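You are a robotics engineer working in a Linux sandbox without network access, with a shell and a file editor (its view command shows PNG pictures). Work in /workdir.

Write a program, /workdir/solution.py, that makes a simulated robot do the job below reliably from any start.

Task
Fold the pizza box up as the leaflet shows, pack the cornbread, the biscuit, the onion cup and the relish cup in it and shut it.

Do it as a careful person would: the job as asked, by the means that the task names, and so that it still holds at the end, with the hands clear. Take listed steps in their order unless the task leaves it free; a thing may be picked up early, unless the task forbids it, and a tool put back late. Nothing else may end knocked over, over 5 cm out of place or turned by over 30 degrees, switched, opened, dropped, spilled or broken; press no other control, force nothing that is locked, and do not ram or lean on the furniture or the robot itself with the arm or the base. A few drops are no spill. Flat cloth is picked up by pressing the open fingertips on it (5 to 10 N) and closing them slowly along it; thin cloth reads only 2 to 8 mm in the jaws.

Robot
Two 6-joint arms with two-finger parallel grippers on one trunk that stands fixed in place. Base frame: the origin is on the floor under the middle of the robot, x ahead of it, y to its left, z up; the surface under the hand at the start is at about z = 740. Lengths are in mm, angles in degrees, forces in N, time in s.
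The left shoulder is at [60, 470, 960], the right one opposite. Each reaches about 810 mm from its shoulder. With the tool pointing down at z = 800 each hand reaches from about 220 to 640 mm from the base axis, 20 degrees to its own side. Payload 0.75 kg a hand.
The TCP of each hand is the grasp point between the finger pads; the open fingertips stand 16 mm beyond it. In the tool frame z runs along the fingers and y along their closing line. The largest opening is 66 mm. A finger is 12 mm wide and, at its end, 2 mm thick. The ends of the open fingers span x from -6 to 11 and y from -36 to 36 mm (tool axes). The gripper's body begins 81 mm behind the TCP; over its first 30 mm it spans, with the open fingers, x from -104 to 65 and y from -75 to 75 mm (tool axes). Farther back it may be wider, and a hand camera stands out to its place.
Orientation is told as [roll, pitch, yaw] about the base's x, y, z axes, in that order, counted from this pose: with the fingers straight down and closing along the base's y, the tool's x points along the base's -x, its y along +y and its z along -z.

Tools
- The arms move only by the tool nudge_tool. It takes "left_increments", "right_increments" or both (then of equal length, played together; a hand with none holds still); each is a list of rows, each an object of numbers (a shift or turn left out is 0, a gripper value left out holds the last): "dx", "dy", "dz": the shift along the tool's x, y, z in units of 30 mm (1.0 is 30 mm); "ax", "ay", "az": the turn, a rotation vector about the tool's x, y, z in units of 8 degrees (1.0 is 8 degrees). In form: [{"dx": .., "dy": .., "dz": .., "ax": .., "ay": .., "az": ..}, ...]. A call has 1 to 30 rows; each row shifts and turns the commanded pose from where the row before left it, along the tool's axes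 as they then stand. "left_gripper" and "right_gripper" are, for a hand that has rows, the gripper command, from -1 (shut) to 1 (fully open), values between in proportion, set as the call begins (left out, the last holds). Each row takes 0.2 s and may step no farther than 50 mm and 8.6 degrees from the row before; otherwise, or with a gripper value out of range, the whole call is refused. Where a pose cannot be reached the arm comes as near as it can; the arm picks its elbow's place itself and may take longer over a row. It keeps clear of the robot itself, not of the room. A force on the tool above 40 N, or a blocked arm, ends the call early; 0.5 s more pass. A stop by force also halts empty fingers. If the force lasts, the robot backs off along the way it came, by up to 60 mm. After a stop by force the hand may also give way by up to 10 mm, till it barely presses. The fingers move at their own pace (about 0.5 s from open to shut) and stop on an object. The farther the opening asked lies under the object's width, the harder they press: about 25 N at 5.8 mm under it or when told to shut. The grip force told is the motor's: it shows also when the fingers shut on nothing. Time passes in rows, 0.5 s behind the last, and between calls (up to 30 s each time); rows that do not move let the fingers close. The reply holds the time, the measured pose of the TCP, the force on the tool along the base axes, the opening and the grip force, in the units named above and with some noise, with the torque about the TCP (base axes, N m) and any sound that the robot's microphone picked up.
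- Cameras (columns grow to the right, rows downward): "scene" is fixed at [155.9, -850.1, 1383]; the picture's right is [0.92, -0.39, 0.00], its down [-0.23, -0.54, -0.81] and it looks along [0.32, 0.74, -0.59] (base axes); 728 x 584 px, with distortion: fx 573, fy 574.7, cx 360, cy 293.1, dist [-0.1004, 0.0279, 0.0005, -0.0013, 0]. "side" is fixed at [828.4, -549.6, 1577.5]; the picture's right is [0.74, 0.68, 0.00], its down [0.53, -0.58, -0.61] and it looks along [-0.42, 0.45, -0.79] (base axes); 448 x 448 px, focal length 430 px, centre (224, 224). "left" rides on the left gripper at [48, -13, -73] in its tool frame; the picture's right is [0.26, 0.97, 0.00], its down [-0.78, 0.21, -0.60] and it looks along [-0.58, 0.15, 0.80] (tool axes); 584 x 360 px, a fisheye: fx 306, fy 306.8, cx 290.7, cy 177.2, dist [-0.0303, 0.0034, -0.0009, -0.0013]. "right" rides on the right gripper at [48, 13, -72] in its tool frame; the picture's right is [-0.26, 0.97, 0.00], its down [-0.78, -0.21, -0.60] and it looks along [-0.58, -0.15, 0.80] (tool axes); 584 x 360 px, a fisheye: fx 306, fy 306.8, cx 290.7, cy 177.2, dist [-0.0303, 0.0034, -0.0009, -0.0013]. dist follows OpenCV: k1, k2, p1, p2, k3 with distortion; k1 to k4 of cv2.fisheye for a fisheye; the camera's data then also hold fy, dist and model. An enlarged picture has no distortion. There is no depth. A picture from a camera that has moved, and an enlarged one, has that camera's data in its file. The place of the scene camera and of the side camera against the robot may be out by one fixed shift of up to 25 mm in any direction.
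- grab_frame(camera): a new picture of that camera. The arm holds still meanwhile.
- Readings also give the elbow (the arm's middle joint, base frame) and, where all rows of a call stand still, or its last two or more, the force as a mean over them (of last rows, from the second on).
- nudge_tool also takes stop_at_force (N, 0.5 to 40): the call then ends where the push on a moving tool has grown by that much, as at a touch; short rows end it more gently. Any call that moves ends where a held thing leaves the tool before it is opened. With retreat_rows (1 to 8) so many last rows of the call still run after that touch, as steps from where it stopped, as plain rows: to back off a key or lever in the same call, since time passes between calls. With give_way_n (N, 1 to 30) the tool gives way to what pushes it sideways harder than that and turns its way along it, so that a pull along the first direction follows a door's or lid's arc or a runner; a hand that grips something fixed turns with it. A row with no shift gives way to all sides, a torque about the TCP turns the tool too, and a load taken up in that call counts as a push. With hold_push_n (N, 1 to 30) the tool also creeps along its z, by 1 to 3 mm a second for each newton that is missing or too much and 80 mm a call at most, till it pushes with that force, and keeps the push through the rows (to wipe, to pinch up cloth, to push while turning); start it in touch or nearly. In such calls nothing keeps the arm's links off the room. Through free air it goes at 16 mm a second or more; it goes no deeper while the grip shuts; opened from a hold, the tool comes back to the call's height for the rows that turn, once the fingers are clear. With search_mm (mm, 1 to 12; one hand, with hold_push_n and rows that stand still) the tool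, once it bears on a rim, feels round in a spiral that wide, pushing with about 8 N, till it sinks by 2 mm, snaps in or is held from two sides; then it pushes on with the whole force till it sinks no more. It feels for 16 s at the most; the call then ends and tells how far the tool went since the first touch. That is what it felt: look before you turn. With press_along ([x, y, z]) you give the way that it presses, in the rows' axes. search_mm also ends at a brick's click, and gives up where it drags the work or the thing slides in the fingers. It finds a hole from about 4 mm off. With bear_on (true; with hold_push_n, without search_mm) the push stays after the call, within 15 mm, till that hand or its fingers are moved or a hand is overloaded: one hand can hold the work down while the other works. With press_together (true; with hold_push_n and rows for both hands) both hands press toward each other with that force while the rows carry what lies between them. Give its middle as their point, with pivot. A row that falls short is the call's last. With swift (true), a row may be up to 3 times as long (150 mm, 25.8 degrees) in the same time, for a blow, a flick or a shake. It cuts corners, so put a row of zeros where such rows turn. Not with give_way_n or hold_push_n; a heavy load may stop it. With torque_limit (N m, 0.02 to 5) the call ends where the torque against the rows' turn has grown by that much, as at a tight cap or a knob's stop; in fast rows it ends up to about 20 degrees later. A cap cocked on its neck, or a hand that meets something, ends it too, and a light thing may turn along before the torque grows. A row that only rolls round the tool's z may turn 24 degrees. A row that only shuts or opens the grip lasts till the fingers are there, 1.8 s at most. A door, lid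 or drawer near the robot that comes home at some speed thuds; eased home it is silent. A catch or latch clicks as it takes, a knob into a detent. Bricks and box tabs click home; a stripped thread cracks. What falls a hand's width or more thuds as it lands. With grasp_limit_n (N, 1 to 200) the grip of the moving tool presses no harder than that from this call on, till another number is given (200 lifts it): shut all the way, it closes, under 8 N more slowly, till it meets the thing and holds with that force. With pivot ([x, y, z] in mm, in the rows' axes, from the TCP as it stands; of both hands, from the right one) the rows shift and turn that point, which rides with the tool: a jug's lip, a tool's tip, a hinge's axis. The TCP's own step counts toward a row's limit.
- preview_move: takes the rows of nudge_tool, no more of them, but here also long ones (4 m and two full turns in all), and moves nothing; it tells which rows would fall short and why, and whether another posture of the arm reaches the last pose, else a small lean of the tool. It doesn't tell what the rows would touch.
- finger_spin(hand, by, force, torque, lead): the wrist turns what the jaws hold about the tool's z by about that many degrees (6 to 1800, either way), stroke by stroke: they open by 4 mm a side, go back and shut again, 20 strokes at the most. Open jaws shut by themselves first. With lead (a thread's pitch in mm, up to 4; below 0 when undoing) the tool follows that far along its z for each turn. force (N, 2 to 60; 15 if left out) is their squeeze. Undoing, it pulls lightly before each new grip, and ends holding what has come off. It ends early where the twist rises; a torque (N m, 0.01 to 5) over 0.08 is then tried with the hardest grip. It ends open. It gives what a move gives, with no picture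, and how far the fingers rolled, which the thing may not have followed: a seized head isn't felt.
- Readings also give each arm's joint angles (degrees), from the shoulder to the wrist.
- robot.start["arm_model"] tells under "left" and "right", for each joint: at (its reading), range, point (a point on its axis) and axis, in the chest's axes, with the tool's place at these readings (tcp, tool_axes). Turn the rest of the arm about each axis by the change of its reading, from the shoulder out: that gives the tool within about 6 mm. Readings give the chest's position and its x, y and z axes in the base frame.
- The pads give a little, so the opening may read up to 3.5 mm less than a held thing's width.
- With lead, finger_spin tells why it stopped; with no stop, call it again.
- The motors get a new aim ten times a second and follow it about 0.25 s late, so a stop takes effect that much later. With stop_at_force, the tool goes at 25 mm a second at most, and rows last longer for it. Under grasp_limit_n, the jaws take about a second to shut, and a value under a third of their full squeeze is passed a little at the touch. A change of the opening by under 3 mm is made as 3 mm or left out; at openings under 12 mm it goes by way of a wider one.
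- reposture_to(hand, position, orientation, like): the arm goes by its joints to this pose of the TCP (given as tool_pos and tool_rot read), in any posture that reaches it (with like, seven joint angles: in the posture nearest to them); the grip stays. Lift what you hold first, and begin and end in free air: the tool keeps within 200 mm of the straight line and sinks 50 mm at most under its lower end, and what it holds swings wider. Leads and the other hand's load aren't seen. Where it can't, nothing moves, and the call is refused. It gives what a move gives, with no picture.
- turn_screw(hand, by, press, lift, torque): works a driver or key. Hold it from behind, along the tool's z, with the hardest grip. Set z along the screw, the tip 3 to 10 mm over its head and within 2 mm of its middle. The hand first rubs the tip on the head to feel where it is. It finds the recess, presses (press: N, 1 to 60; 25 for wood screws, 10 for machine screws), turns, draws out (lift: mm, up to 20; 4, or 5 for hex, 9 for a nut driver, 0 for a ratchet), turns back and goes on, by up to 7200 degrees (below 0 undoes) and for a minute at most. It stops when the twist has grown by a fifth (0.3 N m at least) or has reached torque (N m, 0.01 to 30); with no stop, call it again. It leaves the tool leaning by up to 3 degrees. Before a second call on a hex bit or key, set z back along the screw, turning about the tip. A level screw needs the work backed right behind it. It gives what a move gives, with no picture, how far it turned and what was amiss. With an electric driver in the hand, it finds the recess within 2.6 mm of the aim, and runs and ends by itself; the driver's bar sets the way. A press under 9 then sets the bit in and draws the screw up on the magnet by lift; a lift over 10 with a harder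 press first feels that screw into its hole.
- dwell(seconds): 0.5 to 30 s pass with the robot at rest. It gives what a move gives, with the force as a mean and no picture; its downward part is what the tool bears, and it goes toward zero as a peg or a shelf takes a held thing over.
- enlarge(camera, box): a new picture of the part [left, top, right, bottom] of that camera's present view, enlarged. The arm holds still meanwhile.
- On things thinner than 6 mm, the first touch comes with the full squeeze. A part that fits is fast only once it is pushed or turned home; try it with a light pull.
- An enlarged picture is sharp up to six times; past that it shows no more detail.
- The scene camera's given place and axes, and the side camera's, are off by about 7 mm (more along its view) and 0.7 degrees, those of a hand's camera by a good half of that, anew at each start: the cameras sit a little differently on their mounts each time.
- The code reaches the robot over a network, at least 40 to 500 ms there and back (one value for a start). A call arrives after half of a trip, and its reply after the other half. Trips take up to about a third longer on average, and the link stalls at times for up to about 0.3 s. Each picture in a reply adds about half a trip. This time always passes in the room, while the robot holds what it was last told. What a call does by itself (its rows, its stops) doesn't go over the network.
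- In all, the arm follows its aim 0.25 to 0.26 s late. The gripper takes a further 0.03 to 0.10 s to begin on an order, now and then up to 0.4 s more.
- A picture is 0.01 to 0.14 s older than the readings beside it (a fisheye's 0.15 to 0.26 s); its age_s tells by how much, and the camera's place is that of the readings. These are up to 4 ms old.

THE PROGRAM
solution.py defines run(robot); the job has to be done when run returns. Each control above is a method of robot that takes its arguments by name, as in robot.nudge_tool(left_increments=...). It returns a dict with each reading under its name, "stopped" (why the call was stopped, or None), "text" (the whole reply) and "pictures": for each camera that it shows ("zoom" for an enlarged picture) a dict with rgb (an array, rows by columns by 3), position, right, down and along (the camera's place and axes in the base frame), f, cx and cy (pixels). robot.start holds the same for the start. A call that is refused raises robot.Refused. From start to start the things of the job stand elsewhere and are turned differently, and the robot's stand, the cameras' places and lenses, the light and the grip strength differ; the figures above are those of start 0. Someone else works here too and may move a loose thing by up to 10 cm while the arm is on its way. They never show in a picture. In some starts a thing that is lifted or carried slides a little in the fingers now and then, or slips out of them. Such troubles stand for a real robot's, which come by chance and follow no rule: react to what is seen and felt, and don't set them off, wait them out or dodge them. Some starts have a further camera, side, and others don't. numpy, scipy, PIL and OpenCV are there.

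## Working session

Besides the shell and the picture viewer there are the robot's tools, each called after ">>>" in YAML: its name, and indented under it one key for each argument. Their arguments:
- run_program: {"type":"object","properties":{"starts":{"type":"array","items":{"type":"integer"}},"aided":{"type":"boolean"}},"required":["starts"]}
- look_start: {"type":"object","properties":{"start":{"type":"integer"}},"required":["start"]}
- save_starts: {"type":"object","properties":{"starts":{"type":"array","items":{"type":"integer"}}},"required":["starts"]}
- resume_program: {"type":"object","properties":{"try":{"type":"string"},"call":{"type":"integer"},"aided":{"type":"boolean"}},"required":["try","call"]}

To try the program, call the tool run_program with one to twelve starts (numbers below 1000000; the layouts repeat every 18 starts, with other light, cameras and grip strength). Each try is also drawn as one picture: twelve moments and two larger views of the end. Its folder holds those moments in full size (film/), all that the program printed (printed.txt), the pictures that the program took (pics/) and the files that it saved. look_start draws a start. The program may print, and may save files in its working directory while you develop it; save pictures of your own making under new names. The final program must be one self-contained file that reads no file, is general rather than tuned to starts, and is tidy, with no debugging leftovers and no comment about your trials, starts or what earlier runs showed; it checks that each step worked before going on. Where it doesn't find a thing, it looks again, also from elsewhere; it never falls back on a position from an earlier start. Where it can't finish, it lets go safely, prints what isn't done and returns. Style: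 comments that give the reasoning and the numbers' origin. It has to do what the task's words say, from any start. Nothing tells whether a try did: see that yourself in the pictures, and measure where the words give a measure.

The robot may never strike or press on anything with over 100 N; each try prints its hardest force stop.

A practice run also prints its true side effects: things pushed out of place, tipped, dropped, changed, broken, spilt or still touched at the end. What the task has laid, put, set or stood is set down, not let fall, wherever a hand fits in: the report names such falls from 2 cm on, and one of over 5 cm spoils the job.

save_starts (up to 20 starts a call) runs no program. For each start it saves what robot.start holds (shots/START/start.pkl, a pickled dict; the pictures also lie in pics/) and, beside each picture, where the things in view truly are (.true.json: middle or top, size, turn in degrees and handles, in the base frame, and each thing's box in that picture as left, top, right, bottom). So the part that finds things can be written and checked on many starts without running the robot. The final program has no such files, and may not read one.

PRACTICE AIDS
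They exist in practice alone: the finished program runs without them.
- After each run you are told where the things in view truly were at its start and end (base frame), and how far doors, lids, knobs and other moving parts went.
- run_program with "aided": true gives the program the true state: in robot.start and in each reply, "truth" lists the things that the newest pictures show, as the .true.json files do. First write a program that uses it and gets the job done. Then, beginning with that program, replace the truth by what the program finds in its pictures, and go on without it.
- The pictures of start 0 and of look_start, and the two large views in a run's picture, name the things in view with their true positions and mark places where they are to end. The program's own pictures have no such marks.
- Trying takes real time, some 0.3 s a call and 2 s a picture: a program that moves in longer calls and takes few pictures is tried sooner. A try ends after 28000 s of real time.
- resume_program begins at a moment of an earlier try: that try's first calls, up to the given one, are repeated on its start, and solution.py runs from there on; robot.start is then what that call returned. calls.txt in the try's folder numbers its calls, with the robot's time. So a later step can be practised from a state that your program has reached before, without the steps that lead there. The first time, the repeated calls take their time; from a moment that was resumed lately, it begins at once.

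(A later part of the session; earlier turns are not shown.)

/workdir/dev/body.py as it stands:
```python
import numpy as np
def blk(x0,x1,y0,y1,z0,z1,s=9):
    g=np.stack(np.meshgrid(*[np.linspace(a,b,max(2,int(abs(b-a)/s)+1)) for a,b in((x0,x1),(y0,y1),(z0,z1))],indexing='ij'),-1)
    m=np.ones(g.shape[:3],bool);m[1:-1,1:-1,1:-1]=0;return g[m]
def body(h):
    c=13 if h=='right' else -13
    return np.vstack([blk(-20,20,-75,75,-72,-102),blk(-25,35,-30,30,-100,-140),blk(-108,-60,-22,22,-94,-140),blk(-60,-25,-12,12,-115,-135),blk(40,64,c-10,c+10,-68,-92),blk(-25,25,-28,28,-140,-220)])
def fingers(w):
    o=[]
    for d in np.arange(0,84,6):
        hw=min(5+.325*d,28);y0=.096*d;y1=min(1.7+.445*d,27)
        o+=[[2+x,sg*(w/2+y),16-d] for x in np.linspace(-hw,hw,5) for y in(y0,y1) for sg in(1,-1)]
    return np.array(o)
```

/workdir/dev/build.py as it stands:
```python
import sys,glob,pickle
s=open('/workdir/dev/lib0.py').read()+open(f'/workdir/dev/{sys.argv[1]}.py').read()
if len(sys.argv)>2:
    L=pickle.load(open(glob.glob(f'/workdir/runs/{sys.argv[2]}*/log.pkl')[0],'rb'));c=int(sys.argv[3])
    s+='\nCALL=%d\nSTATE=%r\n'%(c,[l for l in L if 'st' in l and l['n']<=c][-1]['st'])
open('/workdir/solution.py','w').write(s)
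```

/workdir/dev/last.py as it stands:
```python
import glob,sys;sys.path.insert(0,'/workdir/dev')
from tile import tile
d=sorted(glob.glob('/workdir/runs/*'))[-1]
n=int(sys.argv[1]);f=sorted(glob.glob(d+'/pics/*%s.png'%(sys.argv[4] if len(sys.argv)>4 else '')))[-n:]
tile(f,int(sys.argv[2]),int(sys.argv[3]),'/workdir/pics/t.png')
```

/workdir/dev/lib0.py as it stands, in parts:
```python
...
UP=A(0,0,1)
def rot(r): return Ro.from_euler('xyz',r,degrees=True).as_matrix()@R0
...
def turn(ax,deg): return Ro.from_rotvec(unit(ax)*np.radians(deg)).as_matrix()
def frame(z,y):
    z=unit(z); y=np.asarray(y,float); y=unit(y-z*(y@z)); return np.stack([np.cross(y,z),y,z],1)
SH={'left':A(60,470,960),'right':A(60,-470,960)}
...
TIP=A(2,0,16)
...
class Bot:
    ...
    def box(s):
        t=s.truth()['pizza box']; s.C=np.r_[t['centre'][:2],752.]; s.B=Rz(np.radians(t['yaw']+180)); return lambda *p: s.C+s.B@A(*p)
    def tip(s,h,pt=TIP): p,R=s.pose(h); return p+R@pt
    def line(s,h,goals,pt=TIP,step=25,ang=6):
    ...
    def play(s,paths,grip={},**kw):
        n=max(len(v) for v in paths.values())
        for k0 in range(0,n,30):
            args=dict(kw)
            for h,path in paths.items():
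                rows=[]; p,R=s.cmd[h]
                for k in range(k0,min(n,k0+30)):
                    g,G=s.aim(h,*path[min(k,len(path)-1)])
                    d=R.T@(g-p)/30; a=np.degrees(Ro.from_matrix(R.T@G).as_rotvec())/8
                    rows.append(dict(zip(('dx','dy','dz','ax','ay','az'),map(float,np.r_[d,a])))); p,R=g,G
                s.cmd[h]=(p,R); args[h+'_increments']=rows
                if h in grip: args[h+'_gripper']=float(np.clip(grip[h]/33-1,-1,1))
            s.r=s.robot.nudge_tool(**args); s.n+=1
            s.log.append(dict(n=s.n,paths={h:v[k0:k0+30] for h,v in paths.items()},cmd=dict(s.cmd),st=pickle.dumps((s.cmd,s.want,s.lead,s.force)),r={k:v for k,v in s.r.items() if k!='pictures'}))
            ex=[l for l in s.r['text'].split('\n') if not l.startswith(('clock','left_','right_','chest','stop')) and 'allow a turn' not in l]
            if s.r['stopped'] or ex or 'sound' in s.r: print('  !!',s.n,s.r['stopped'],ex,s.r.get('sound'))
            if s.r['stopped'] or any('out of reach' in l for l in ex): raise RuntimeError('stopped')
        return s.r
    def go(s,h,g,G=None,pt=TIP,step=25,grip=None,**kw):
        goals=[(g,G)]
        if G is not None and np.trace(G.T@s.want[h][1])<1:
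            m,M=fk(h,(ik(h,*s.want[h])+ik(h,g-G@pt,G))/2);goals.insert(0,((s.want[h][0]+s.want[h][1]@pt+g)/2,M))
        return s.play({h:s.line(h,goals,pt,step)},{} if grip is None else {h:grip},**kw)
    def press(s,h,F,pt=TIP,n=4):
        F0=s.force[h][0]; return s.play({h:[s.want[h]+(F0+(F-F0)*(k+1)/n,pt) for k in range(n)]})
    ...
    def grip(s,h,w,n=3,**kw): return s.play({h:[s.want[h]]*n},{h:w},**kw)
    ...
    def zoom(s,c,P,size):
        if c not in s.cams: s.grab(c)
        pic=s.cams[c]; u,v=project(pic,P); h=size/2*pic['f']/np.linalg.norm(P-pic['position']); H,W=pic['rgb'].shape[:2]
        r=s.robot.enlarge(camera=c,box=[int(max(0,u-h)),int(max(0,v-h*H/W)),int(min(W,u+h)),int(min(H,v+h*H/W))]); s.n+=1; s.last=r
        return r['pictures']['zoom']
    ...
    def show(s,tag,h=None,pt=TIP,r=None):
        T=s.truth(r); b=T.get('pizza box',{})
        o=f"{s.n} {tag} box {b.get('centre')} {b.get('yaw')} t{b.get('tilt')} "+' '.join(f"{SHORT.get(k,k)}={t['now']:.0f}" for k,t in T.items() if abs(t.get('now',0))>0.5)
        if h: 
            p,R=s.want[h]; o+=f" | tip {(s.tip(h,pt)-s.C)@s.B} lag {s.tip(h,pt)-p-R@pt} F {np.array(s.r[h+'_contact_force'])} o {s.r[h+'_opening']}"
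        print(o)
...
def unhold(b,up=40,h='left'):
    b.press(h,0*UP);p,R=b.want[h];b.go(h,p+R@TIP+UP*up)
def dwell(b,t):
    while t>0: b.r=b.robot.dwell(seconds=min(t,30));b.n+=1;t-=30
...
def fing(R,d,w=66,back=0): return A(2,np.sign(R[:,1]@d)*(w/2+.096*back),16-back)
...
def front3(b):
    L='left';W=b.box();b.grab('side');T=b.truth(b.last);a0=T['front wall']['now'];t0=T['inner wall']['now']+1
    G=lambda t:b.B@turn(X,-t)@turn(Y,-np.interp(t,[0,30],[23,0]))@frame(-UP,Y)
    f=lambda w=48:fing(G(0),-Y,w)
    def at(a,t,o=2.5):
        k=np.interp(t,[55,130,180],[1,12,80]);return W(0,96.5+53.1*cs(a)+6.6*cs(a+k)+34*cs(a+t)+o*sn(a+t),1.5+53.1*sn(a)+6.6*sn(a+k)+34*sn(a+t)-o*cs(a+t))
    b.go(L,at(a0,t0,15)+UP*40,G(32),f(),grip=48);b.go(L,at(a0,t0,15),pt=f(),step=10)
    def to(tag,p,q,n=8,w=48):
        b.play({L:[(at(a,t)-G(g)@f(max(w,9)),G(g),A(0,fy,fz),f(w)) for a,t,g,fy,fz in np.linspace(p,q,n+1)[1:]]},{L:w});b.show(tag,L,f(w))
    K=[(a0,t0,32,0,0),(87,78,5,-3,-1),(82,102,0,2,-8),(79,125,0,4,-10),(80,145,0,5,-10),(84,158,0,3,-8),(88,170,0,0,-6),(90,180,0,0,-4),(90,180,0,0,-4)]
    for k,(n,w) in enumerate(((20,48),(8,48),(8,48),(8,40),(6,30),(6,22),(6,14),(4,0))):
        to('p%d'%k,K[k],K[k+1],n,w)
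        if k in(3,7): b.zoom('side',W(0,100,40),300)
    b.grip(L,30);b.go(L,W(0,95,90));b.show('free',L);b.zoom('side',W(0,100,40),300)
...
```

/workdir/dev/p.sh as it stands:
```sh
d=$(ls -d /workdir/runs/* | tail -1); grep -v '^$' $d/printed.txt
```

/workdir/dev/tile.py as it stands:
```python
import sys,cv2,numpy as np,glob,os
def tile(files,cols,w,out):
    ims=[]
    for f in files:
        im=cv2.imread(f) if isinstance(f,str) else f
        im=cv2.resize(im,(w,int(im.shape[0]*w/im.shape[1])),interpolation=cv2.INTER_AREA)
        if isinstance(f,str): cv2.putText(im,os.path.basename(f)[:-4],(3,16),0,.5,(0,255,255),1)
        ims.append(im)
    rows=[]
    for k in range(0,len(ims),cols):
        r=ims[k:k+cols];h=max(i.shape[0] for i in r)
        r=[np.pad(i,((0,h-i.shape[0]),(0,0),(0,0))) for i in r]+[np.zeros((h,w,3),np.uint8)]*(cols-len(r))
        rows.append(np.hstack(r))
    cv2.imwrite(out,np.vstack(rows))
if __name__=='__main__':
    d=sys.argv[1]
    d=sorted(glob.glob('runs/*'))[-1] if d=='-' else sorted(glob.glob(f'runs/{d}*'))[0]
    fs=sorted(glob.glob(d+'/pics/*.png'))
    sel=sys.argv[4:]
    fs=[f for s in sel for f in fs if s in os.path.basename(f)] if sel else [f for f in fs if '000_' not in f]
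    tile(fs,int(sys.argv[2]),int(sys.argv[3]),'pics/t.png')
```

>>> resume_program:
  try: "031_start0"
  call: 85
  aided: true

```text
start 0: the program ran to its end; ended at 196 s after 15 calls; force stops 1, the hardest at 40 N; side effects: pz box is still touched; pz box right side is still touched; picture: runs/032_start0/film.png
truly, at the start (base frame, mm): pizza box middle [452.0, -150.0, 753.0], turned -179.0 degrees; cornbread middle [334.0, 158.0, 770.0], turned -68.0 degrees; pizza box inside top [452.0, -151.0, 755.0], turned -179.0 degrees; biscuit middle [406.0, 170.0, 769.0], turned 103.0 degrees; onion cup middle [490.0, 164.0, 766.0], turned 91.0 degrees; relish cup middle [569.0, 165.0, 766.0], turned 91.0 degrees; sheet pan middle [435.0, 220.0, 757.0], turned 126.0 degrees; pizza box right side middle [334.0, -151.0, 753.0], turned to 0.0 degrees (shut 90.0, open 0.0); pizza box right front ear middle [333.0, -29.0, 753.0], turned to -0.0 degrees (shut 90.0, open 0.0); black packing board middle [453.0, -171.0, 746.0], turned -89.0 degrees; pizza box front wall middle [451.0, -26.0, 753.0], turned to -0.0 degrees (shut 90.0, open 0.0); pizza box right back ear middle [336.0, -274.0, 753.0], turned to 0.0 degrees (shut 90.0, open 0.0); pizza box inner wall middle [450.0, 33.0, 753.0], turned to 0.0 degrees (shut 90.0, open 0.0); pizza box wall top middle [451.0, 3.0, 753.0], turned to -0.0 degrees (shut 90.0, open 0.0); pizza box back wall middle [454.0, -273.0, 753.0], turned to -0.0 degrees (shut 90.0, open 0.0); pizza box left side middle [570.0, -148.0, 753.0], turned to 0.0 degrees (shut 90.0, open 0.0)
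truly, at the end (base frame, mm): pizza box middle [390.0, -201.0, 753.0], turned -179.0 degrees; cornbread middle [334.0, 159.0, 770.0], turned -68.0 degrees; pizza box inside top [390.0, -203.0, 755.0], turned -179.0 degrees; biscuit middle [406.0, 170.0, 769.0], turned 103.0 degrees; onion cup middle [490.0, 164.0, 766.0], turned 91.0 degrees; relish cup middle [569.0, 165.0, 766.0], turned 91.0 degrees; pizza box right side middle [319.0, -202.0, 771.0], turned to 140.4 degrees (shut 90.0, open 0.0); pizza box right back ear middle [316.0, -324.0, 775.0], turned to -13.0 degrees (shut 90.0, open 0.0); pizza box back wall middle [392.0, -324.0, 755.0], turned to 2.7 degrees (shut 90.0, open 0.0); black packing board middle [453.0, -171.0, 746.0], turned -89.0 degrees; pizza box left side middle [485.0, -200.0, 780.0], turned to 83.2 degrees (shut 90.0, open 0.0); pizza box right front ear middle [314.0, -80.0, 775.0], turned to -13.0 degrees (shut 90.0, open 0.0); pizza box front wall middle [389.0, -78.0, 754.0], turned to 0.4 degrees (shut 90.0, open 0.0); pizza box left back ear middle [487.0, -322.0, 780.0], turned to -1.4 degrees (shut 90.0, open 0.0); pizza box wall top middle [388.0, -48.0, 754.0], turned to 0.0 degrees (shut 90.0, open 0.0); pizza box left front ear middle [484.0, -77.0, 780.0], turned to -1.2 degrees (shut 90.0, open 0.0)
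truly, parts that move: pizza box right side turns from 90 (shut) to 0 (open) degrees: 0 at the start, 0 to 140.4 on the way, 140.4 at the end; pizza box right front ear turns from 90 (shut) to 0 (open) degrees: -0 at the start, -13 to -0 on the way, -13 at the end; pizza box front wall turns from 90 (shut) to 0 (open) degrees: -0 at the start, -0 to 0.8 on the way, 0.4 at the end; pizza box right back ear turns from 90 (shut) to 0 (open) degrees: 0 at the start, -13 to 0 on the way, -13 at the end; pizza box inner wall turns from 90 (shut) to 0 (open) degrees: 0 at the start, 0 to 0 on the way, -0 at the end; pizza box wall top turns from 90 (shut) to 0 (open) degrees: -0 at the start, -0 to -0 on the way, 0 at the end; pizza box back wall turns from 90 (shut) to 0 (open) degrees: -0 at the start, -0 to 2.7 on the way, 2.7 at the end; pizza box left side turns from 90 (shut) to 0 (open) degrees: 0 at the start, 0 to 140.8 on the way, 83.2 at the end
```

```bash
cd /workdir && sh dev/p.sh | cut -c1-230; python3 dev/last.py 2 2 500 zoom
```

```text
89  down box [388.0, -201.0, 753.0] 180.0 t0 ns=78 nbe=-1 bw=2 nfe=-1 fw=1 fs=83 fbe=-1 | tip [-36.3 -27.4   4.2] lag [ 0.2  2.6 -0.8] F [0.  0.5 6.8] o 66.0
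90  tilt box [387.0, -202.0, 753.0] -180.0 t0 ns=99 nbe=-2 bw=2 nfe=-1 fs=83 fw=1 fbe=-1 ffe=-1 | tip [-36.3 -27.6   4.7] lag [ 0.2  2.4 -0.3] F [-5.2 -1.9 10.3] o 65.2
91  w62 box [387.0, -202.0, 753.0] -180.0 t0 ns=105 nbe=-2 bw=2 fs=83 nfe=-1 fw=1 fbe=-1 ffe=-1 | tip [-37.3 -27.6   4.7] lag [-0.4  2.4 -0.6] F [-7.1 -2.9 13.6] o 61.0
92  w57 box [387.0, -202.0, 753.0] -180.0 t0 ns=111 nbe=-2 bw=2 fs=83 nfe=-1 fw=1 fbe=-1 ffe=-1 | tip [-38.1 -27.8   4.9] lag [-1.1  2.2 -0.5] F [-7.8 -1.6 12.8] o 56.1
93  w52 box [387.0, -202.0, 753.0] -180.0 t0 ns=116 nbe=-2 bw=2 fs=83 nfe=-1 fw=1 fbe=-1 ffe=-1 | tip [-39.6 -28.    5. ] lag [-2.6  2.  -0.4] F [-7.7 -2.1 13.5] o 51.7
94  w48 box [387.0, -202.0, 753.0] -180.0 t0 ns=122 nbe=-3 bw=2 fs=83 nfe=-1 fw=1 fbe=-1 ffe=-1 | tip [-40.8 -28.4   5.1] lag [-3.5  1.6 -0.8] F [-8.9 -3.9 17.1] o 46.1
95  w43 box [388.0, -202.0, 753.0] -180.0 t0 ns=128 nbe=-3 bw=2 fs=83 nfe=-1 fw=1 fbe=-1 ffe=-1 | tip [-40.6 -28.7   4.9] lag [-2.9  1.3 -1.4] F [-16.3  -6.   19.9] o 40.4
96  w39 box [388.0, -202.0, 753.0] -180.0 t0 ns=134 nbe=-3 bw=2 fs=83 nfe=-1 fw=1 fbe=-1 ffe=-1 | tip [-40.1 -28.5   4.4] lag [-2.2  1.5 -2.1] F [-17.3  -4.7  25.2] o 35.4
97  w34 box [389.0, -201.0, 753.0] -180.0 t0 ns=139 nbe=-10 bw=2 fs=83 nfe=-10 fbe=-1 ffe=-1 | tip [-38.9 -28.5   4.4] lag [-1.3  1.5 -1.9] F [-20.  -6.  31.] o 31.5
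  !! 98 stopped in row 2 (right hand): the force on the tool passed its limit at 40 N (the readings are from after the stop); the commanded pose is now the measured one [] None
98 abort box [390.0, -201.0, 753.0] -179.0 t0 ns=139 nbe=-12 bw=3 fs=83 nfe=-12 fbe=-1 ffe=-1Traceback (most recent call last):
  File "/workdir/dev/last.py", line 5, in <module>
    tile(f,int(sys.argv[2]),int(sys.argv[3]),'/workdir/pics/t.png')
    ~~~~^^^^^^^^^^^^^^^^^^^^^^^^^^^^^^^^^^^^^^^^^^^^^^^^^^^^^^^^^^^
  File "/workdir/dev/tile.py", line 14, in tile
    cv2.imwrite(out,np.vstack(rows))
                    ~~~~~~~~~^^^^^^
    return _nx.concatenate(arrs, 0, dtype=dtype, casting=casting)
           ~~~~~~~~~~~~~~~^^^^^^^^^^^^^^^^^^^^^^^^^^^^^^^^^^^^^^^
ValueError: need at least one array to concatenate
```

```bash
cd /workdir && sed -i 's/F1=24):/F1=11):/; s/F1\*(d\*.35-UP\*.94)/F1*(-UP)/' dev/lib0.py; python3 dev/build.py e11 031 85
```

```text
(no output)
```

>>> resume_program:
  try: "031_start0"
  call: 85
  aided: true

```text
start 0: the program ran to its end; ended at 198 s after 16 calls; force stops 0; side effects: pz box right side is still touched; picture: runs/033_start0/film.png
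truly, at the start (base frame, mm): pizza box middle [452.0, -150.0, 753.0], turned -179.0 degrees; cornbread middle [334.0, 158.0, 770.0], turned -68.0 degrees; pizza box inside top [452.0, -151.0, 755.0], turned -179.0 degrees; biscuit middle [406.0, 170.0, 769.0], turned 103.0 degrees; onion cup middle [490.0, 164.0, 766.0], turned 91.0 degrees; relish cup middle [569.0, 165.0, 766.0], turned 91.0 degrees; sheet pan middle [435.0, 220.0, 757.0], turned 126.0 degrees; pizza box right side middle [334.0, -151.0, 753.0], turned to 0.0 degrees (shut 90.0, open 0.0); pizza box right front ear middle [333.0, -29.0, 753.0], turned to -0.0 degrees (shut 90.0, open 0.0); black packing board middle [453.0, -171.0, 746.0], turned -89.0 degrees; pizza box front wall middle [451.0, -26.0, 753.0], turned to -0.0 degrees (shut 90.0, open 0.0); pizza box right back ear middle [336.0, -274.0, 753.0], turned to 0.0 degrees (shut 90.0, open 0.0); pizza box inner wall middle [450.0, 33.0, 753.0], turned to 0.0 degrees (shut 90.0, open 0.0); pizza box wall top middle [451.0, 3.0, 753.0], turned to -0.0 degrees (shut 90.0, open 0.0); pizza box back wall middle [454.0, -273.0, 753.0], turned to -0.0 degrees (shut 90.0, open 0.0); pizza box left side middle [570.0, -148.0, 753.0], turned to 0.0 degrees (shut 90.0, open 0.0)
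truly, at the end (base frame, mm): pizza box middle [388.0, -201.0, 753.0], turned -180.0 degrees; cornbread middle [334.0, 159.0, 770.0], turned -68.0 degrees; pizza box inside top [388.0, -203.0, 755.0], turned -180.0 degrees; biscuit middle [406.0, 170.0, 769.0], turned 103.0 degrees; onion cup middle [490.0, 164.0, 766.0], turned 91.0 degrees; relish cup middle [569.0, 165.0, 766.0], turned 91.0 degrees; pizza box right side middle [317.0, -202.0, 770.0], turned to 141.7 degrees (shut 90.0, open 0.0); pizza box right back ear middle [313.0, -323.0, 776.0], turned to -16.1 degrees (shut 90.0, open 0.0); pizza box back wall middle [389.0, -325.0, 755.0], turned to 2.3 degrees (shut 90.0, open 0.0); black packing board middle [453.0, -171.0, 746.0], turned -89.0 degrees; pizza box left side middle [483.0, -201.0, 780.0], turned to 83.2 degrees (shut 90.0, open 0.0); pizza box right front ear middle [312.0, -80.0, 776.0], turned to -15.9 degrees (shut 90.0, open 0.0); pizza box front wall middle [388.0, -78.0, 754.0], turned to 0.7 degrees (shut 90.0, open 0.0); pizza box left back ear middle [484.0, -324.0, 780.0], turned to -1.4 degrees (shut 90.0, open 0.0); pizza box wall top middle [387.0, -48.0, 754.0], turned to 0.0 degrees (shut 90.0, open 0.0); pizza box left front ear middle [483.0, -79.0, 780.0], turned to -1.2 degrees (shut 90.0, open 0.0)
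truly, parts that move: pizza box right side turns from 90 (shut) to 0 (open) degrees: 0 at the start, 0 to 142.8 on the way, 141.7 at the end; pizza box right front ear turns from 90 (shut) to 0 (open) degrees: -0 at the start, -17.9 to -0 on the way, -15.9 at the end; pizza box front wall turns from 90 (shut) to 0 (open) degrees: -0 at the start, -0 to 0.8 on the way, 0.7 at the end; pizza box right back ear turns from 90 (shut) to 0 (open) degrees: 0 at the start, -18.1 to 0 on the way, -16.1 at the end; pizza box inner wall turns from 90 (shut) to 0 (open) degrees: 0 at the start, 0 to 0 on the way, -0 at the end; pizza box wall top turns from 90 (shut) to 0 (open) degrees: -0 at the start, -0 to -0 on the way, 0 at the end; pizza box back wall turns from 90 (shut) to 0 (open) degrees: -0 at the start, -0 to 2.4 on the way, 2.3 at the end; pizza box left side turns from 90 (shut) to 0 (open) degrees: 0 at the start, 0 to 83.3 on the way, 83.2 at the end
```

```bash
cd /workdir && sh dev/p.sh | cut -c1-230; python3 dev/last.py 2 2 500 zoom
```

```text
89  down box [387.0, -201.0, 753.0] 180.0 t0 ns=78 nbe=-1 bw=2 nfe=-1 fw=1 fs=83 fbe=-1 | tip [-36.2 -27.5   4.1] lag [ 0.3  2.5 -0.9] F [1.8 2.7 9.1] o 65.5
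90  tilt box [387.0, -202.0, 753.0] -180.0 t0 ns=98 nbe=-2 bw=2 nfe=-1 fs=83 fw=1 fbe=-1 ffe=-1 | tip [-36.2 -27.4   4.7] lag [ 0.3  2.6 -0.3] F [-4.7 -1.3  9.8] o 65.3
91  w62 box [387.0, -202.0, 753.0] -180.0 t0 ns=104 nbe=-2 bw=2 fs=83 nfe=-1 fw=1 fbe=-1 ffe=-1 | tip [-37.2 -27.5   4.7] lag [-0.4  2.5 -0.5] F [-7.4 -2.8 13. ] o 61.3
92  w57 box [387.0, -202.0, 753.0] -180.0 t0 ns=111 nbe=-2 bw=2 fs=83 nfe=-1 fw=1 fbe=-1 ffe=-1 | tip [-38.  -27.6   4.9] lag [-1.   2.4 -0.5] F [-8.1 -2.  14.4] o 56.2
93  w52 box [387.0, -202.0, 753.0] -180.0 t0 ns=116 nbe=-2 bw=2 fs=83 nfe=-1 fw=1 fbe=-1 ffe=-1 | tip [-39.1 -27.8   5. ] lag [-2.2  2.2 -0.4] F [-9.3 -2.8 14.6] o 51.8
94  w48 box [387.0, -202.0, 753.0] -180.0 t0 ns=122 nbe=-3 bw=2 fs=83 nfe=-1 fw=1 fbe=-1 ffe=-1 | tip [-40.3 -27.8   5. ] lag [-3.2  2.2 -0.6] F [-9.4 -4.4 16.2] o 46.8
95  w43 box [387.0, -202.0, 753.0] -180.0 t0 ns=126 nbe=-3 bw=2 fs=83 nfe=-1 fw=1 fbe=-1 ffe=-1 | tip [-40.7 -28.2   5.1] lag [-3.6  1.8 -0.6] F [-12.6  -4.7  14.9] o 42.2
96  w39 box [387.0, -202.0, 753.0] -180.0 t0 ns=132 nbe=-3 bw=2 fs=83 nfe=-1 fw=1 fbe=-1 ffe=-1 | tip [-41.8 -28.1   5.2] lag [-4.6  1.9 -0.7] F [-11.9  -4.4  17. ] o 37.1
97  w34 box [387.0, -202.0, 753.0] -180.0 t0 ns=136 nbe=-4 bw=2 fs=83 nfe=-4 fw=1 fbe=-1 ffe=-1 | tip [-41.9 -28.4   5.1] lag [-4.8  1.6 -0.6] F [-10.9  -4.3  19.9] o 33.0
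98  w30 box [387.0, -202.0, 753.0] -180.0 t0 ns=140 nbe=-10 bw=2 fs=83 nfe=-10 fw=1 fbe=-1 ffe=-1 | tip [-42.1 -28.3   5.2] lag [-5.4  1.7  0.1] F [-11.3  -3.8  19.1] o 29.9
  !! 99 stopped in row 2 (right hand): the held thing left the tool; the commanded pose is now the measured one [] None
99 abort box [388.0, -201.0, 753.0] -180.0 t0 ns=143 nbe=-18 bw=2 fs=83 nfe=-18 fw=1 fbe=-1 ffe=-1Traceback (most recent call last):
  File "/workdir/dev/last.py", line 5, in <module>
    tile(f,int(sys.argv[2]),int(sys.argv[3]),'/workdir/pics/t.png')
    ~~~~^^^^^^^^^^^^^^^^^^^^^^^^^^^^^^^^^^^^^^^^^^^^^^^^^^^^^^^^^^^
  File "/workdir/dev/tile.py", line 14, in tile
    cv2.imwrite(out,np.vstack(rows))
                    ~~~~~~~~~^^^^^^
    return _nx.concatenate(arrs, 0, dtype=dtype, casting=casting)
           ~~~~~~~~~~~~~~~^^^^^^^^^^^^^^^^^^^^^^^^^^^^^^^^^^^^^^^
ValueError: need at least one array to concatenate
```

```bash
cd /workdir
python3 - <<'E'
s=open('dev/lib0.py').read()
s=s.replace("""            if s.r['stopped'] or any('out of reach' in l for l in ex): raise""","""            if s.r['stopped'] and 'left the tool' in s.r['stopped']:
                k=k0+int(s.r['stopped'].split('row ')[1].split()[0])-1
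                for h in SH: s.cmd[h]=(np.array(s.r[h+'_tool_pos']),rot(s.r[h+'_tool_rot']))
                return s.play({h:(paths[h][k:] or paths[h][-1:]) if h in paths else [s.want[h]] for h in SH},grip,**kw)
            if s.r['stopped'] or any('out of reach' in l for l in ex): raise""")
open('dev/lib0.py','w').write(s)
E
cat > dev/e11.py <<'E'
def main(b):
    b.box();L='left'
    for k in range(6): dwell(b,8);b.show('wait',L)
    p,R=b.want[L];g=p+R@TIP
    for k in range(4):
        b.play({L:b.line(L,[(g+Y*d,None) for d in (6,-6,6,-6,0)],step=3)});b.show('rub',L)
E
python3 dev/build.py e11 030 159
```

```text
(no output)
```

>>> resume_program:
  try: "030_start0"
  call: 159
  aided: true

```text
start 0: the program ran to its end; ended at 410 s after 10 calls; force stops 0; side effects: pz box is still touched; pz box inner is still touched; picture: runs/034_start0/film.png
truly, at the start (base frame, mm): pizza box middle [452.0, -150.0, 753.0], turned -179.0 degrees; cornbread middle [334.0, 158.0, 770.0], turned -68.0 degrees; pizza box inside top [452.0, -151.0, 755.0], turned -179.0 degrees; biscuit middle [406.0, 170.0, 769.0], turned 103.0 degrees; onion cup middle [490.0, 164.0, 766.0], turned 91.0 degrees; relish cup middle [569.0, 165.0, 766.0], turned 91.0 degrees; sheet pan middle [435.0, 220.0, 757.0], turned 126.0 degrees; pizza box right side middle [334.0, -151.0, 753.0], turned to 0.0 degrees (shut 90.0, open 0.0); pizza box right front ear middle [333.0, -29.0, 753.0], turned to -0.0 degrees (shut 90.0, open 0.0); black packing board middle [453.0, -171.0, 746.0], turned -89.0 degrees; pizza box front wall middle [451.0, -26.0, 753.0], turned to -0.0 degrees (shut 90.0, open 0.0); pizza box right back ear middle [336.0, -274.0, 753.0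], turned to 0.0 degrees (shut 90.0, open 0.0); pizza box inner wall middle [450.0, 33.0, 753.0], turned to 0.0 degrees (shut 90.0, open 0.0); pizza box wall top middle [451.0, 3.0, 753.0], turned to -0.0 degrees (shut 90.0, open 0.0); pizza box back wall middle [454.0, -273.0, 753.0], turned to -0.0 degrees (shut 90.0, open 0.0); pizza box left side middle [570.0, -148.0, 753.0], turned to 0.0 degrees (shut 90.0, open 0.0)
truly, at the end (base frame, mm): pizza box middle [382.0, -119.0, 753.0], turned 179.0 degrees; cornbread middle [333.0, 159.0, 770.0], turned -68.0 degrees; pizza box inside top [382.0, -120.0, 755.0], turned 179.0 degrees; biscuit middle [406.0, 170.0, 769.0], turned 103.0 degrees; onion cup middle [489.0, 165.0, 766.0], turned 91.0 degrees; relish cup middle [568.0, 166.0, 766.0], turned 91.0 degrees; pizza box wall top middle [383.0, -23.0, 810.0], turned to 11.8 degrees (shut 90.0, open 0.0); pizza box front wall middle [383.0, -22.0, 780.0], turned to 90.5 degrees (shut 90.0, open 0.0); pizza box inner wall middle [383.0, -36.0, 790.0], turned to 139.4 degrees (shut 90.0, open 0.0); pizza box right front ear middle [321.0, -25.0, 780.0], turned to 89.9 degrees (shut 90.0, open 0.0); black packing board middle [452.0, -171.0, 746.0], turned -89.0 degrees; pizza box left back ear middle [443.0, -215.0, 780.0], turned to 84.5 degrees (shut 90.0, open 0.0); pizza box left front ear middle [445.0, -26.0, 780.0], turned to 89.9 degrees (shut 90.0, open 0.0); pizza box back wall middle [380.0, -242.0, 755.0], turned to 4.5 degrees (shut 90.0, open 0.0); pizza box right back ear middle [318.0, -214.0, 780.0], turned to 85.0 degrees (shut 90.0, open 0.0); pizza box left side middle [474.0, -120.0, 780.0], turned to 89.8 degrees (shut 90.0, open 0.0)
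truly, parts that move: pizza box right side turns from 90 (shut) to 0 (open) degrees: 0 at the start, 0 to 78.2 on the way, 78.2 at the end; pizza box right front ear turns from 90 (shut) to 0 (open) degrees: -0 at the start, -0 to 89.9 on the way, 89.9 at the end; pizza box front wall turns from 90 (shut) to 0 (open) degrees: -0 at the start, -0 to 90.5 on the way, 90.5 at the end; pizza box right back ear turns from 90 (shut) to 0 (open) degrees: 0 at the start, 0 to 85 on the way, 85 at the end; pizza box inner wall turns from 90 (shut) to 0 (open) degrees: 0 at the start, 0 to 139.4 on the way, 139.4 at the end; pizza box wall top turns from 90 (shut) to 0 (open) degrees: -0 at the start, -0 to 11.8 on the way, 11.8 at the end; pizza box back wall turns from 90 (shut) to 0 (open) degrees: -0 at the start, -0 to 4.5 on the way, 4.5 at the end; pizza box left side turns from 90 (shut) to 0 (open) degrees: 0 at the start, 0 to 90.3 on the way, 89.8 at the end
```

```bash
cd /workdir && sh dev/p.sh | sed -E 's/ (fbe|nbe|bw)=[0-9]+//g' | cut -c1-230
```

```text
160 wait box [383.0, -121.0, 753.0] 179.0 t0 iw=99 wt=7 fw=76 nfe=87 ffe=87 fs=82 | tip [ 0.3 92.8 61.9] lag [ 0.2 -5.7 13.3] F [  4.6 -10.6  16. ] o 50.0
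161 wait box [383.0, -121.0, 753.0] 179.0 t0 iw=105 wt=7 fw=75 nfe=87 ffe=87 fs=85 | tip [-0.  94.2 57.7] lag [-0.1 -4.4  9. ] F [  4.9 -10.8  13.9] o 50.0
162 wait box [383.0, -120.0, 753.0] 179.0 t0 iw=110 wt=7 fw=75 nfe=88 ffe=88 fs=88 | tip [-0.7 95.3 54. ] lag [-0.7 -3.2  5.3] F [  4.5 -11.6  11.2] o 50.0
163 wait box [383.0, -120.0, 753.0] 179.0 t0 iw=114 wt=7 fw=76 nfe=89 ffe=89 fs=90 | tip [-1.3 96.5 51.3] lag [-1.4 -2.   2.7] F [  4.7 -11.3  12.5] o 49.9
164 wait box [382.0, -119.0, 753.0] 179.0 t0 iw=114 wt=7 fw=76 nfe=89 ffe=89 fs=90 | tip [-1.6 96.7 51.1] lag [-1.7 -1.8  2.4] F [ 4.1 -9.9 11.3] o 49.8
165 wait box [382.0, -119.0, 753.0] 179.0 t0 wt=7 iw=114 fw=77 nfe=89 ffe=89 fs=90 | tip [-1.9 96.9 50.8] lag [-2.  -1.6  2.1] F [ 3.6 -9.1 11.1] o 49.8
166 rub box [382.0, -119.0, 753.0] 179.0 t0 wt=8 iw=116 fw=79 nfe=89 ffe=89 fs=90 | tip [-4.7 98.3 49.4] lag [-4.7 -0.2  0.7] F [  7.  -17.3   7.1] o 49.4
167 rub box [382.0, -119.0, 753.0] 179.0 t0 wt=8 iw=117 fw=80 nfe=89 ffe=89 fs=90 | tip [-5.9 97.7 48.6] lag [-5.9 -0.8 -0.1] F [  7.  -16.9   6.5] o 49.5
168 rub box [382.0, -119.0, 753.0] 179.0 t0 wt=8 iw=124 fw=85 nfe=89 ffe=89 fs=90 | tip [-7.2 98.  43.3] lag [-7.3 -0.4 -5.4] F [  8.3 -20.7   3.3] o 49.8
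169 rub box [382.0, -119.0, 753.0] 179.0 t0 wt=12 fw=90 iw=139 nfe=90 ffe=90 fs=90 | tip [ -9.5 103.1  32.2] lag [ -9.4   4.7 -16.5] F [  8.3 -19.7  -2. ] o 49.6
```

```bash
cd /workdir
python3 - <<'E'
s=open('dev/lib0.py').read()
s=s.replace("        if k in(3,7): b.zoom","        if k==2:\n            for j in range(12):\n                dwell(b,8)\n                if b.tip(L,f())[2]<752+53: break\n            b.show('sunk',L,f())\n        if k in(3,7): b.zoom")
s=s.replace("(79,125,0,4,-10),(80,145,0,5,-10),(84,158,0,3,-8)","(79,125,0,3,-9),(86,145,0,3,-9),(88,160,0,2,-7)").replace("(88,170,0,0,-6)","(89,170,0,0,-6)")
open('dev/lib0.py','w').write(s)
E
python3 dev/build.py e10 028 153
```

```text
(no output)
```

>>> resume_program:
  try: "028_start0"
  call: 153
  aided: true

```text
start 0: the program ran to its end; ended at 391 s after 21 calls; force stops 0; side effects: pz box is still touched; picture: runs/035_start0/film.png
truly, at the start (base frame, mm): pizza box middle [452.0, -150.0, 753.0], turned -179.0 degrees; cornbread middle [334.0, 158.0, 770.0], turned -68.0 degrees; pizza box inside top [452.0, -151.0, 755.0], turned -179.0 degrees; biscuit middle [406.0, 170.0, 769.0], turned 103.0 degrees; onion cup middle [490.0, 164.0, 766.0], turned 91.0 degrees; relish cup middle [569.0, 165.0, 766.0], turned 91.0 degrees; sheet pan middle [435.0, 220.0, 757.0], turned 126.0 degrees; pizza box right side middle [334.0, -151.0, 753.0], turned to 0.0 degrees (shut 90.0, open 0.0); pizza box right front ear middle [333.0, -29.0, 753.0], turned to -0.0 degrees (shut 90.0, open 0.0); black packing board middle [453.0, -171.0, 746.0], turned -89.0 degrees; pizza box front wall middle [451.0, -26.0, 753.0], turned to -0.0 degrees (shut 90.0, open 0.0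); pizza box right back ear middle [336.0, -274.0, 753.0], turned to 0.0 degrees (shut 90.0, open 0.0); pizza box inner wall middle [450.0, 33.0, 753.0], turned to 0.0 degrees (shut 90.0, open 0.0); pizza box wall top middle [451.0, 3.0, 753.0], turned to -0.0 degrees (shut 90.0, open 0.0); pizza box back wall middle [454.0, -273.0, 753.0], turned to -0.0 degrees (shut 90.0, open 0.0); pizza box left side middle [570.0, -148.0, 753.0], turned to 0.0 degrees (shut 90.0, open 0.0)
truly, at the end (base frame, mm): pizza box middle [383.0, -121.0, 753.0], turned 179.0 degrees; cornbread middle [334.0, 159.0, 770.0], turned -68.0 degrees; pizza box inside top [383.0, -123.0, 755.0], turned 179.0 degrees; biscuit middle [406.0, 170.0, 769.0], turned 103.0 degrees; onion cup middle [490.0, 164.0, 766.0], turned 91.0 degrees; relish cup middle [569.0, 165.0, 766.0], turned 91.0 degrees; pizza box inner wall middle [385.0, -11.0, 815.0], turned to 80.3 degrees (shut 90.0, open 0.0); black packing board middle [452.0, -171.0, 746.0], turned -89.0 degrees; pizza box wall top middle [385.0, 10.0, 798.0], turned to 16.0 degrees (shut 90.0, open 0.0); pizza box left back ear middle [449.0, -218.0, 785.0], turned to 84.5 degrees (shut 90.0, open 0.0); pizza box back wall middle [381.0, -244.0, 755.0], turned to 4.3 degrees (shut 90.0, open 0.0); pizza box front wall middle [385.0, -8.0, 774.0], turned to 51.4 degrees (shut 90.0, open 0.0); pizza box right back ear middle [314.0, -216.0, 785.0], turned to 85.0 degrees (shut 90.0, open 0.0); pizza box left side middle [480.0, -122.0, 780.0], turned to 79.1 degrees (shut 90.0, open 0.0); pizza box right front ear middle [317.0, -23.0, 785.0], turned to 83.3 degrees (shut 90.0, open 0.0); pizza box left front ear middle [453.0, -25.0, 785.0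], turned to 82.8 degrees (shut 90.0, open 0.0)
truly, parts that move: pizza box right side turns from 90 (shut) to 0 (open) degrees: 0 at the start, 0 to 78.2 on the way, 78.2 at the end; pizza box right front ear turns from 90 (shut) to 0 (open) degrees: -0 at the start, -0 to 92.4 on the way, 83.3 at the end; pizza box front wall turns from 90 (shut) to 0 (open) degrees: -0 at the start, -0 to 90.6 on the way, 51.4 at the end; pizza box right back ear turns from 90 (shut) to 0 (open) degrees: 0 at the start, 0 to 85 on the way, 85 at the end; pizza box inner wall turns from 90 (shut) to 0 (open) degrees: 0 at the start, 0 to 138.9 on the way, 80.3 at the end; pizza box wall top turns from 90 (shut) to 0 (open) degrees: -0 at the start, -0 to 37.8 on the way, 16 at the end; pizza box back wall turns from 90 (shut) to 0 (open) degrees: -0 at the start, -0 to 4.5 on the way, 4.3 at the end; pizza box left side turns from 90 (shut) to 0 (open) degrees: 0 at the start, 0 to 91.2 on the way, 79.1 at the end
```

```bash
cd /workdir && sh dev/p.sh | sed -E 's/ (fbe|nbe|bw)=[0-9]+//g' | cut -c1-230; python3 dev/last.py 3 3 500 zoom
```

```text
157 p0 box [384.0, -122.0, 753.0] 179.0 t0 iw=85 wt=7 fw=78 nfe=86 ffe=86 fs=77 | tip [ 0.7 65.7 72.7] lag [ 0.7 -1.2  0.4] F [-5.4 12.6  2. ] o 47.7
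158 p1 box [384.0, -122.0, 753.0] 179.0 t0 iw=91 wt=7 fw=75 nfe=86 ffe=86 fs=78 | tip [ 0.4 66.6 69.6] lag [ 0.4 -3.2  8.8] F [ 0.2 -1.6 13.7] o 48.5
159 p2 box [384.0, -122.0, 753.0] 179.0 t0 iw=94 wt=7 fw=76 nfe=86 ffe=86 fs=79 | tip [ 0.6 66.5 67. ] lag [ 0.5 -8.  18.3] F [  6.1 -15.3  19.7] o 49.2
163 sunk box [383.0, -120.0, 753.0] 179.0 t0 iw=113 wt=7 fw=75 nfe=89 ffe=89 fs=90 | tip [-1.8 71.9 52.4] lag [-1.8 -2.6  3.7] F [ 3.6 -9.7  9.2] o 49.6
164 p3 box [383.0, -120.0, 753.0] 179.0 t0 iw=117 wt=7 fw=80 nfe=92 ffe=92 fs=91 | tip [-2.8 70.2 48.3] lag [-2.8 -3.5 12.9] F [-0.1 -3.2 22.2] o 39.5
166 p4 box [383.0, -120.0, 753.0] 179.0 t0 iw=126 wt=4 fw=85 nfe=89 ffe=89 fs=91 | tip [-2.8 71.8 42.3] lag [-2.9 -6.4 14.2] F [  5.2 -13.9  12.2] o 33.1
  !! 167 stopped in row 4 (left hand): the held thing left the tool; the commanded pose is now the measured one [] None
168 p5 box [383.0, -120.0, 753.0] 179.0 t0 iw=139 wt=13 fw=90 nfe=90 ffe=90 fs=90 | tip [-4.8 76.7 29.3] lag [-4.9 -5.7  4.9] F [ 3.9 -9.9 -3.2] o 23.0
169 p6 box [383.0, -120.0, 753.0] 179.0 t0 iw=134 wt=26 fw=91 nfe=90 ffe=90 fs=90 | tip [-4.6 82.9 29.1] lag [-4.7 -4.5  7.3] F [  4.5 -11.8  -1.1] o 17.3
170 p7 box [383.0, -121.0, 753.0] 179.0 t0 iw=130 wt=37 fw=91 nfe=90 ffe=90 fs=90 | tip [-4.  91.3 28.8] lag [-4.  -0.6  7. ] F [-8.7 13.2  5.1] o 13.5
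173 free box [383.0, -121.0, 753.0] 179.0 t0 iw=80 wt=16 fw=51 fs=79 nfe=83 ffe=83 | tip [-2.  92.9 92. ] lag [-2. -2.  2.] F [-0.6 -1.3 -4.7] o 30.0
```

```bash
cd /workdir && cat > dev/e11.py <<'E'
def main(b):
    W=b.box();L='left';R=b.want[L][1];f=lambda w:fing(R,Y,w)
    b.press(L,-UP*6);b.go(L,W(0,99,20),None,f(26),3,26);b.show('open',L);b.go(L,W(0,99,10),None,f(26),2);b.show('low',L)
    b.go(L,W(0,99,10),None,f(18),2,16);b.show('16',L);b.go(L,W(0,99,10),None,f(10),2,0);b.show('shut',L)
    for k in range(4): dwell(b,5);b.show('wait',L);print(b.r.get('sound'))
    b.zoom('side',W(0,100,40),300)
    b.press(L,0*UP);b.grip(L,30);b.go(L,W(0,95,90));b.show('free',L);b.zoom('side',W(0,100,40),300)
E
python3 dev/build.py e11 035 168
```

```text
(no output)
```

>>> resume_program:
  try: "035_start0"
  call: 168
  aided: true

```text
start 0: the program ran to its end; ended at 420 s after 15 calls; force stops 0; side effects: pz box is still touched; picture: runs/036_start0/film.png
truly, at the start (base frame, mm): pizza box middle [452.0, -150.0, 753.0], turned -179.0 degrees; cornbread middle [334.0, 158.0, 770.0], turned -68.0 degrees; pizza box inside top [452.0, -151.0, 755.0], turned -179.0 degrees; biscuit middle [406.0, 170.0, 769.0], turned 103.0 degrees; onion cup middle [490.0, 164.0, 766.0], turned 91.0 degrees; relish cup middle [569.0, 165.0, 766.0], turned 91.0 degrees; sheet pan middle [435.0, 220.0, 757.0], turned 126.0 degrees; pizza box right side middle [334.0, -151.0, 753.0], turned to 0.0 degrees (shut 90.0, open 0.0); pizza box right front ear middle [333.0, -29.0, 753.0], turned to -0.0 degrees (shut 90.0, open 0.0); black packing board middle [453.0, -171.0, 746.0], turned -89.0 degrees; pizza box front wall middle [451.0, -26.0, 753.0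], turned to -0.0 degrees (shut 90.0, open 0.0); pizza box right back ear middle [336.0, -274.0, 753.0], turned to 0.0 degrees (shut 90.0, open 0.0); pizza box inner wall middle [450.0, 33.0, 753.0], turned to 0.0 degrees (shut 90.0, open 0.0); pizza box wall top middle [451.0, 3.0, 753.0], turned to -0.0 degrees (shut 90.0, open 0.0); pizza box back wall middle [454.0, -273.0, 753.0], turned to -0.0 degrees (shut 90.0, open 0.0); pizza box left side middle [570.0, -148.0, 753.0], turned to 0.0 degrees (shut 90.0, open 0.0)
truly, at the end (base frame, mm): pizza box middle [383.0, -121.0, 753.0], turned 179.0 degrees; cornbread middle [334.0, 159.0, 770.0], turned -68.0 degrees; pizza box inside top [383.0, -123.0, 755.0], turned 179.0 degrees; biscuit middle [406.0, 170.0, 769.0], turned 103.0 degrees; onion cup middle [490.0, 164.0, 766.0], turned 91.0 degrees; relish cup middle [569.0, 165.0, 766.0], turned 91.0 degrees; pizza box inner wall middle [385.0, -17.0, 810.0], turned to 79.1 degrees (shut 90.0, open 0.0); black packing board middle [452.0, -171.0, 746.0], turned -89.0 degrees; pizza box left back ear middle [448.0, -218.0, 784.0], turned to 84.5 degrees (shut 90.0, open 0.0); pizza box wall top middle [385.0, 8.0, 799.0], turned to 31.6 degrees (shut 90.0, open 0.0); pizza box back wall middle [381.0, -245.0, 755.0], turned to 4.4 degrees (shut 90.0, open 0.0); pizza box right back ear middle [315.0, -216.0, 784.0], turned to 85.0 degrees (shut 90.0, open 0.0); pizza box front wall middle [385.0, -8.0, 775.0], turned to 52.3 degrees (shut 90.0, open 0.0); pizza box left side middle [478.0, -123.0, 780.0], turned to 81.2 degrees (shut 90.0, open 0.0); pizza box right front ear middle [318.0, -24.0, 784.0], turned to 83.7 degrees (shut 90.0, open 0.0); pizza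 box left front ear middle [451.0, -26.0, 784.0], turned to 83.4 degrees (shut 90.0, open 0.0)
truly, parts that move: pizza box right side turns from 90 (shut) to 0 (open) degrees: 0 at the start, 0 to 78.2 on the way, 78.2 at the end; pizza box right front ear turns from 90 (shut) to 0 (open) degrees: -0 at the start, -0 to 92.4 on the way, 83.7 at the end; pizza box front wall turns from 90 (shut) to 0 (open) degrees: -0 at the start, -0 to 90.5 on the way, 52.3 at the end; pizza box right back ear turns from 90 (shut) to 0 (open) degrees: 0 at the start, 0 to 85 on the way, 85 at the end; pizza box inner wall turns from 90 (shut) to 0 (open) degrees: 0 at the start, 0 to 139.1 on the way, 79.1 at the end; pizza box wall top turns from 90 (shut) to 0 (open) degrees: -0 at the start, -0 to 59.2 on the way, 31.6 at the end; pizza box back wall turns from 90 (shut) to 0 (open) degrees: -0 at the start, -0 to 4.5 on the way, 4.4 at the end; pizza box left side turns from 90 (shut) to 0 (open) degrees: 0 at the start, 0 to 91.2 on the way, 81.2 at the end
```

```bash
cd /workdir && sh dev/p.sh | sed -E 's/ (fbe|nbe|bw)=[0-9]+//g' | cut -c1-230; python3 dev/last.py 2 2 500 zoom
```

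```text
170 open box [383.0, -120.0, 753.0] 179.0 t0 iw=138 wt=10 fw=90 nfe=90 ffe=90 fs=89 | tip [-2.7 83.8 27.5] lag [-2.7 -2.2  7.5] F [-4.9 11.9  6.2] o 26.6
171 low box [383.0, -121.0, 753.0] 179.0 t0 iw=138 fw=90 wt=12 nfe=90 ffe=90 fs=89 | tip [-0.1 82.3 22.8] lag [-0.1 -3.7 12.8] F [-0.1  0.8 10.8] o 27.6
172 16 box [383.0, -121.0, 753.0] 179.0 t0 iw=135 fw=90 wt=24 nfe=90 ffe=90 fs=90 | tip [ 0.  85.4 22.8] lag [-0.  -4.6 12.8] F [ 4.7 -9.2  5.2] o 20.4
173 shut box [383.0, -121.0, 753.0] 179.0 t0 iw=131 fw=90 wt=35 nfe=90 ffe=90 fs=90 | tip [ 0.2 87.8 22.4] lag [ 0.1 -6.2 12.4] F [  6.1 -12.6   3.6] o 16.1
174 wait box [383.0, -121.0, 753.0] 179.0 t0 iw=121 fw=90 wt=58 nfe=90 ffe=90 fs=90 | tip [ 0.2 91.5 20. ] lag [ 0.1 -2.5 10. ] F [ 2.4 -4.9  1.4] o 8.2
None
175 wait box [383.0, -121.0, 753.0] 179.0 t0 iw=121 fw=90 wt=59 nfe=90 ffe=90 fs=90 | tip [ 0.2 91.5 20. ] lag [ 0.1 -2.5 10. ] F [ 1.5 -4.2  1.4] o 8.2
None
176 wait box [383.0, -121.0, 753.0] 179.0 t0 iw=120 fw=90 wt=59 nfe=90 ffe=90 fs=90 | tip [ 0.  91.5 20. ] lag [-0.  -2.5 10. ] F [ 1.6 -3.1  1.8] o 8.2
None
177 wait box [383.0, -121.0, 753.0] 179.0 t0 iw=120 fw=90 wt=59 nfe=90 ffe=90 fs=90 | tip [-0.1 91.4 20. ] lag [-0.1 -2.6 10. ] F [ 1.8 -2.8  1.2] o 8.2
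None
182 free box [383.0, -121.0, 753.0] 179.0 t0 iw=79 wt=32 fw=52 fs=81 nfe=84 ffe=83 | tip [ 1.8 91.9 98.8] lag [ 1.8 -3.2  8.8] F [ 2.6 -5.7 -4. ] o 30.2
```

```bash
cd /workdir && cat > dev/e11.py <<'E'
def main(b):
    W=b.box();L='left';h='right'
    unhold(b,75,h)
    R=turn(b.B@X,32)@frame(-UP,b.B@Y)
    b.go(h,W(70,20,90),R,grip=0);b.go(h,W(70,94,75),step=10);b.go(h,W(70,94,61),step=3);b.show('on',h)
    for F in (8,14,20,25): b.press(h,-UP*F);dwell(b,2);b.show('F%d'%F,h);print(b.r.get('sound'))
    b.grip(L,10);b.show('ease',L);dwell(b,2);b.show('ease',h);print(b.r.get('sound'))
    b.zoom('side',W(0,100,40),300)
    unhold(b,30,h);b.show('off',h)
    b.press(L,0*UP);b.grip(L,30);b.go(L,W(-20,95,90));b.show('free',L);b.zoom('side',W(0,100,40),300)
E
python3 dev/build.py e11 036 174; python3 dev/dry.py 0 383 -121
```

```text
dry ok4 {'CLOSE 1 at [ 42.  83. 145.] L [-3. 95. 26.] R [70. 87. 89.]'} 
5 {'CLOSE 0 at [ 51.  72. 151.] L [-3. 95. 26.] R [70. 87. 75.]'} 
6 {'CLOSE 0 at [ 51.  72. 151.] L [-3. 95. 26.] R [70. 87. 75.]'} 
7 {'CLOSE 0 at [ 51.  72. 151.] L [-3. 95. 26.] R [70. 87. 75.]'} 
8 {'CLOSE 0 at [ 51.  72. 151.] L [-3. 95. 26.] R [70. 87. 75.]'} 
9 {'CLOSE 0 at [ 51.  72. 151.] L [-3. 95. 26.] R [70. 87. 75.]'} 
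10 {'CLOSE 0 at [ 51.  72. 151.] L [-3. 95. 26.] R [70. 87. 75.]'} 
12 {'CLOSE 0 at [ 51.  72. 151.] L [-3. 95. 26.] R [70. 87. 75.]'} 
13 {'CLOSE 1 at [ 55.  83. 161.] L [-3. 95. 26.] R [ 70.  87. 105.]'} 
14 {'CLOSE 1 at [ 55.  83. 161.] L [-3. 95. 26.] R [ 70.  87. 105.]'} 
15 {'CLOSE 1 at [ 55.  83. 161.] L [-3. 95. 26.] R [ 70.  87. 105.]'} 
16 {'CLOSE 14 at [ 50.  96. 231.] L [-26.  95. 106.] R [ 70.  87. 105.]'} 
```

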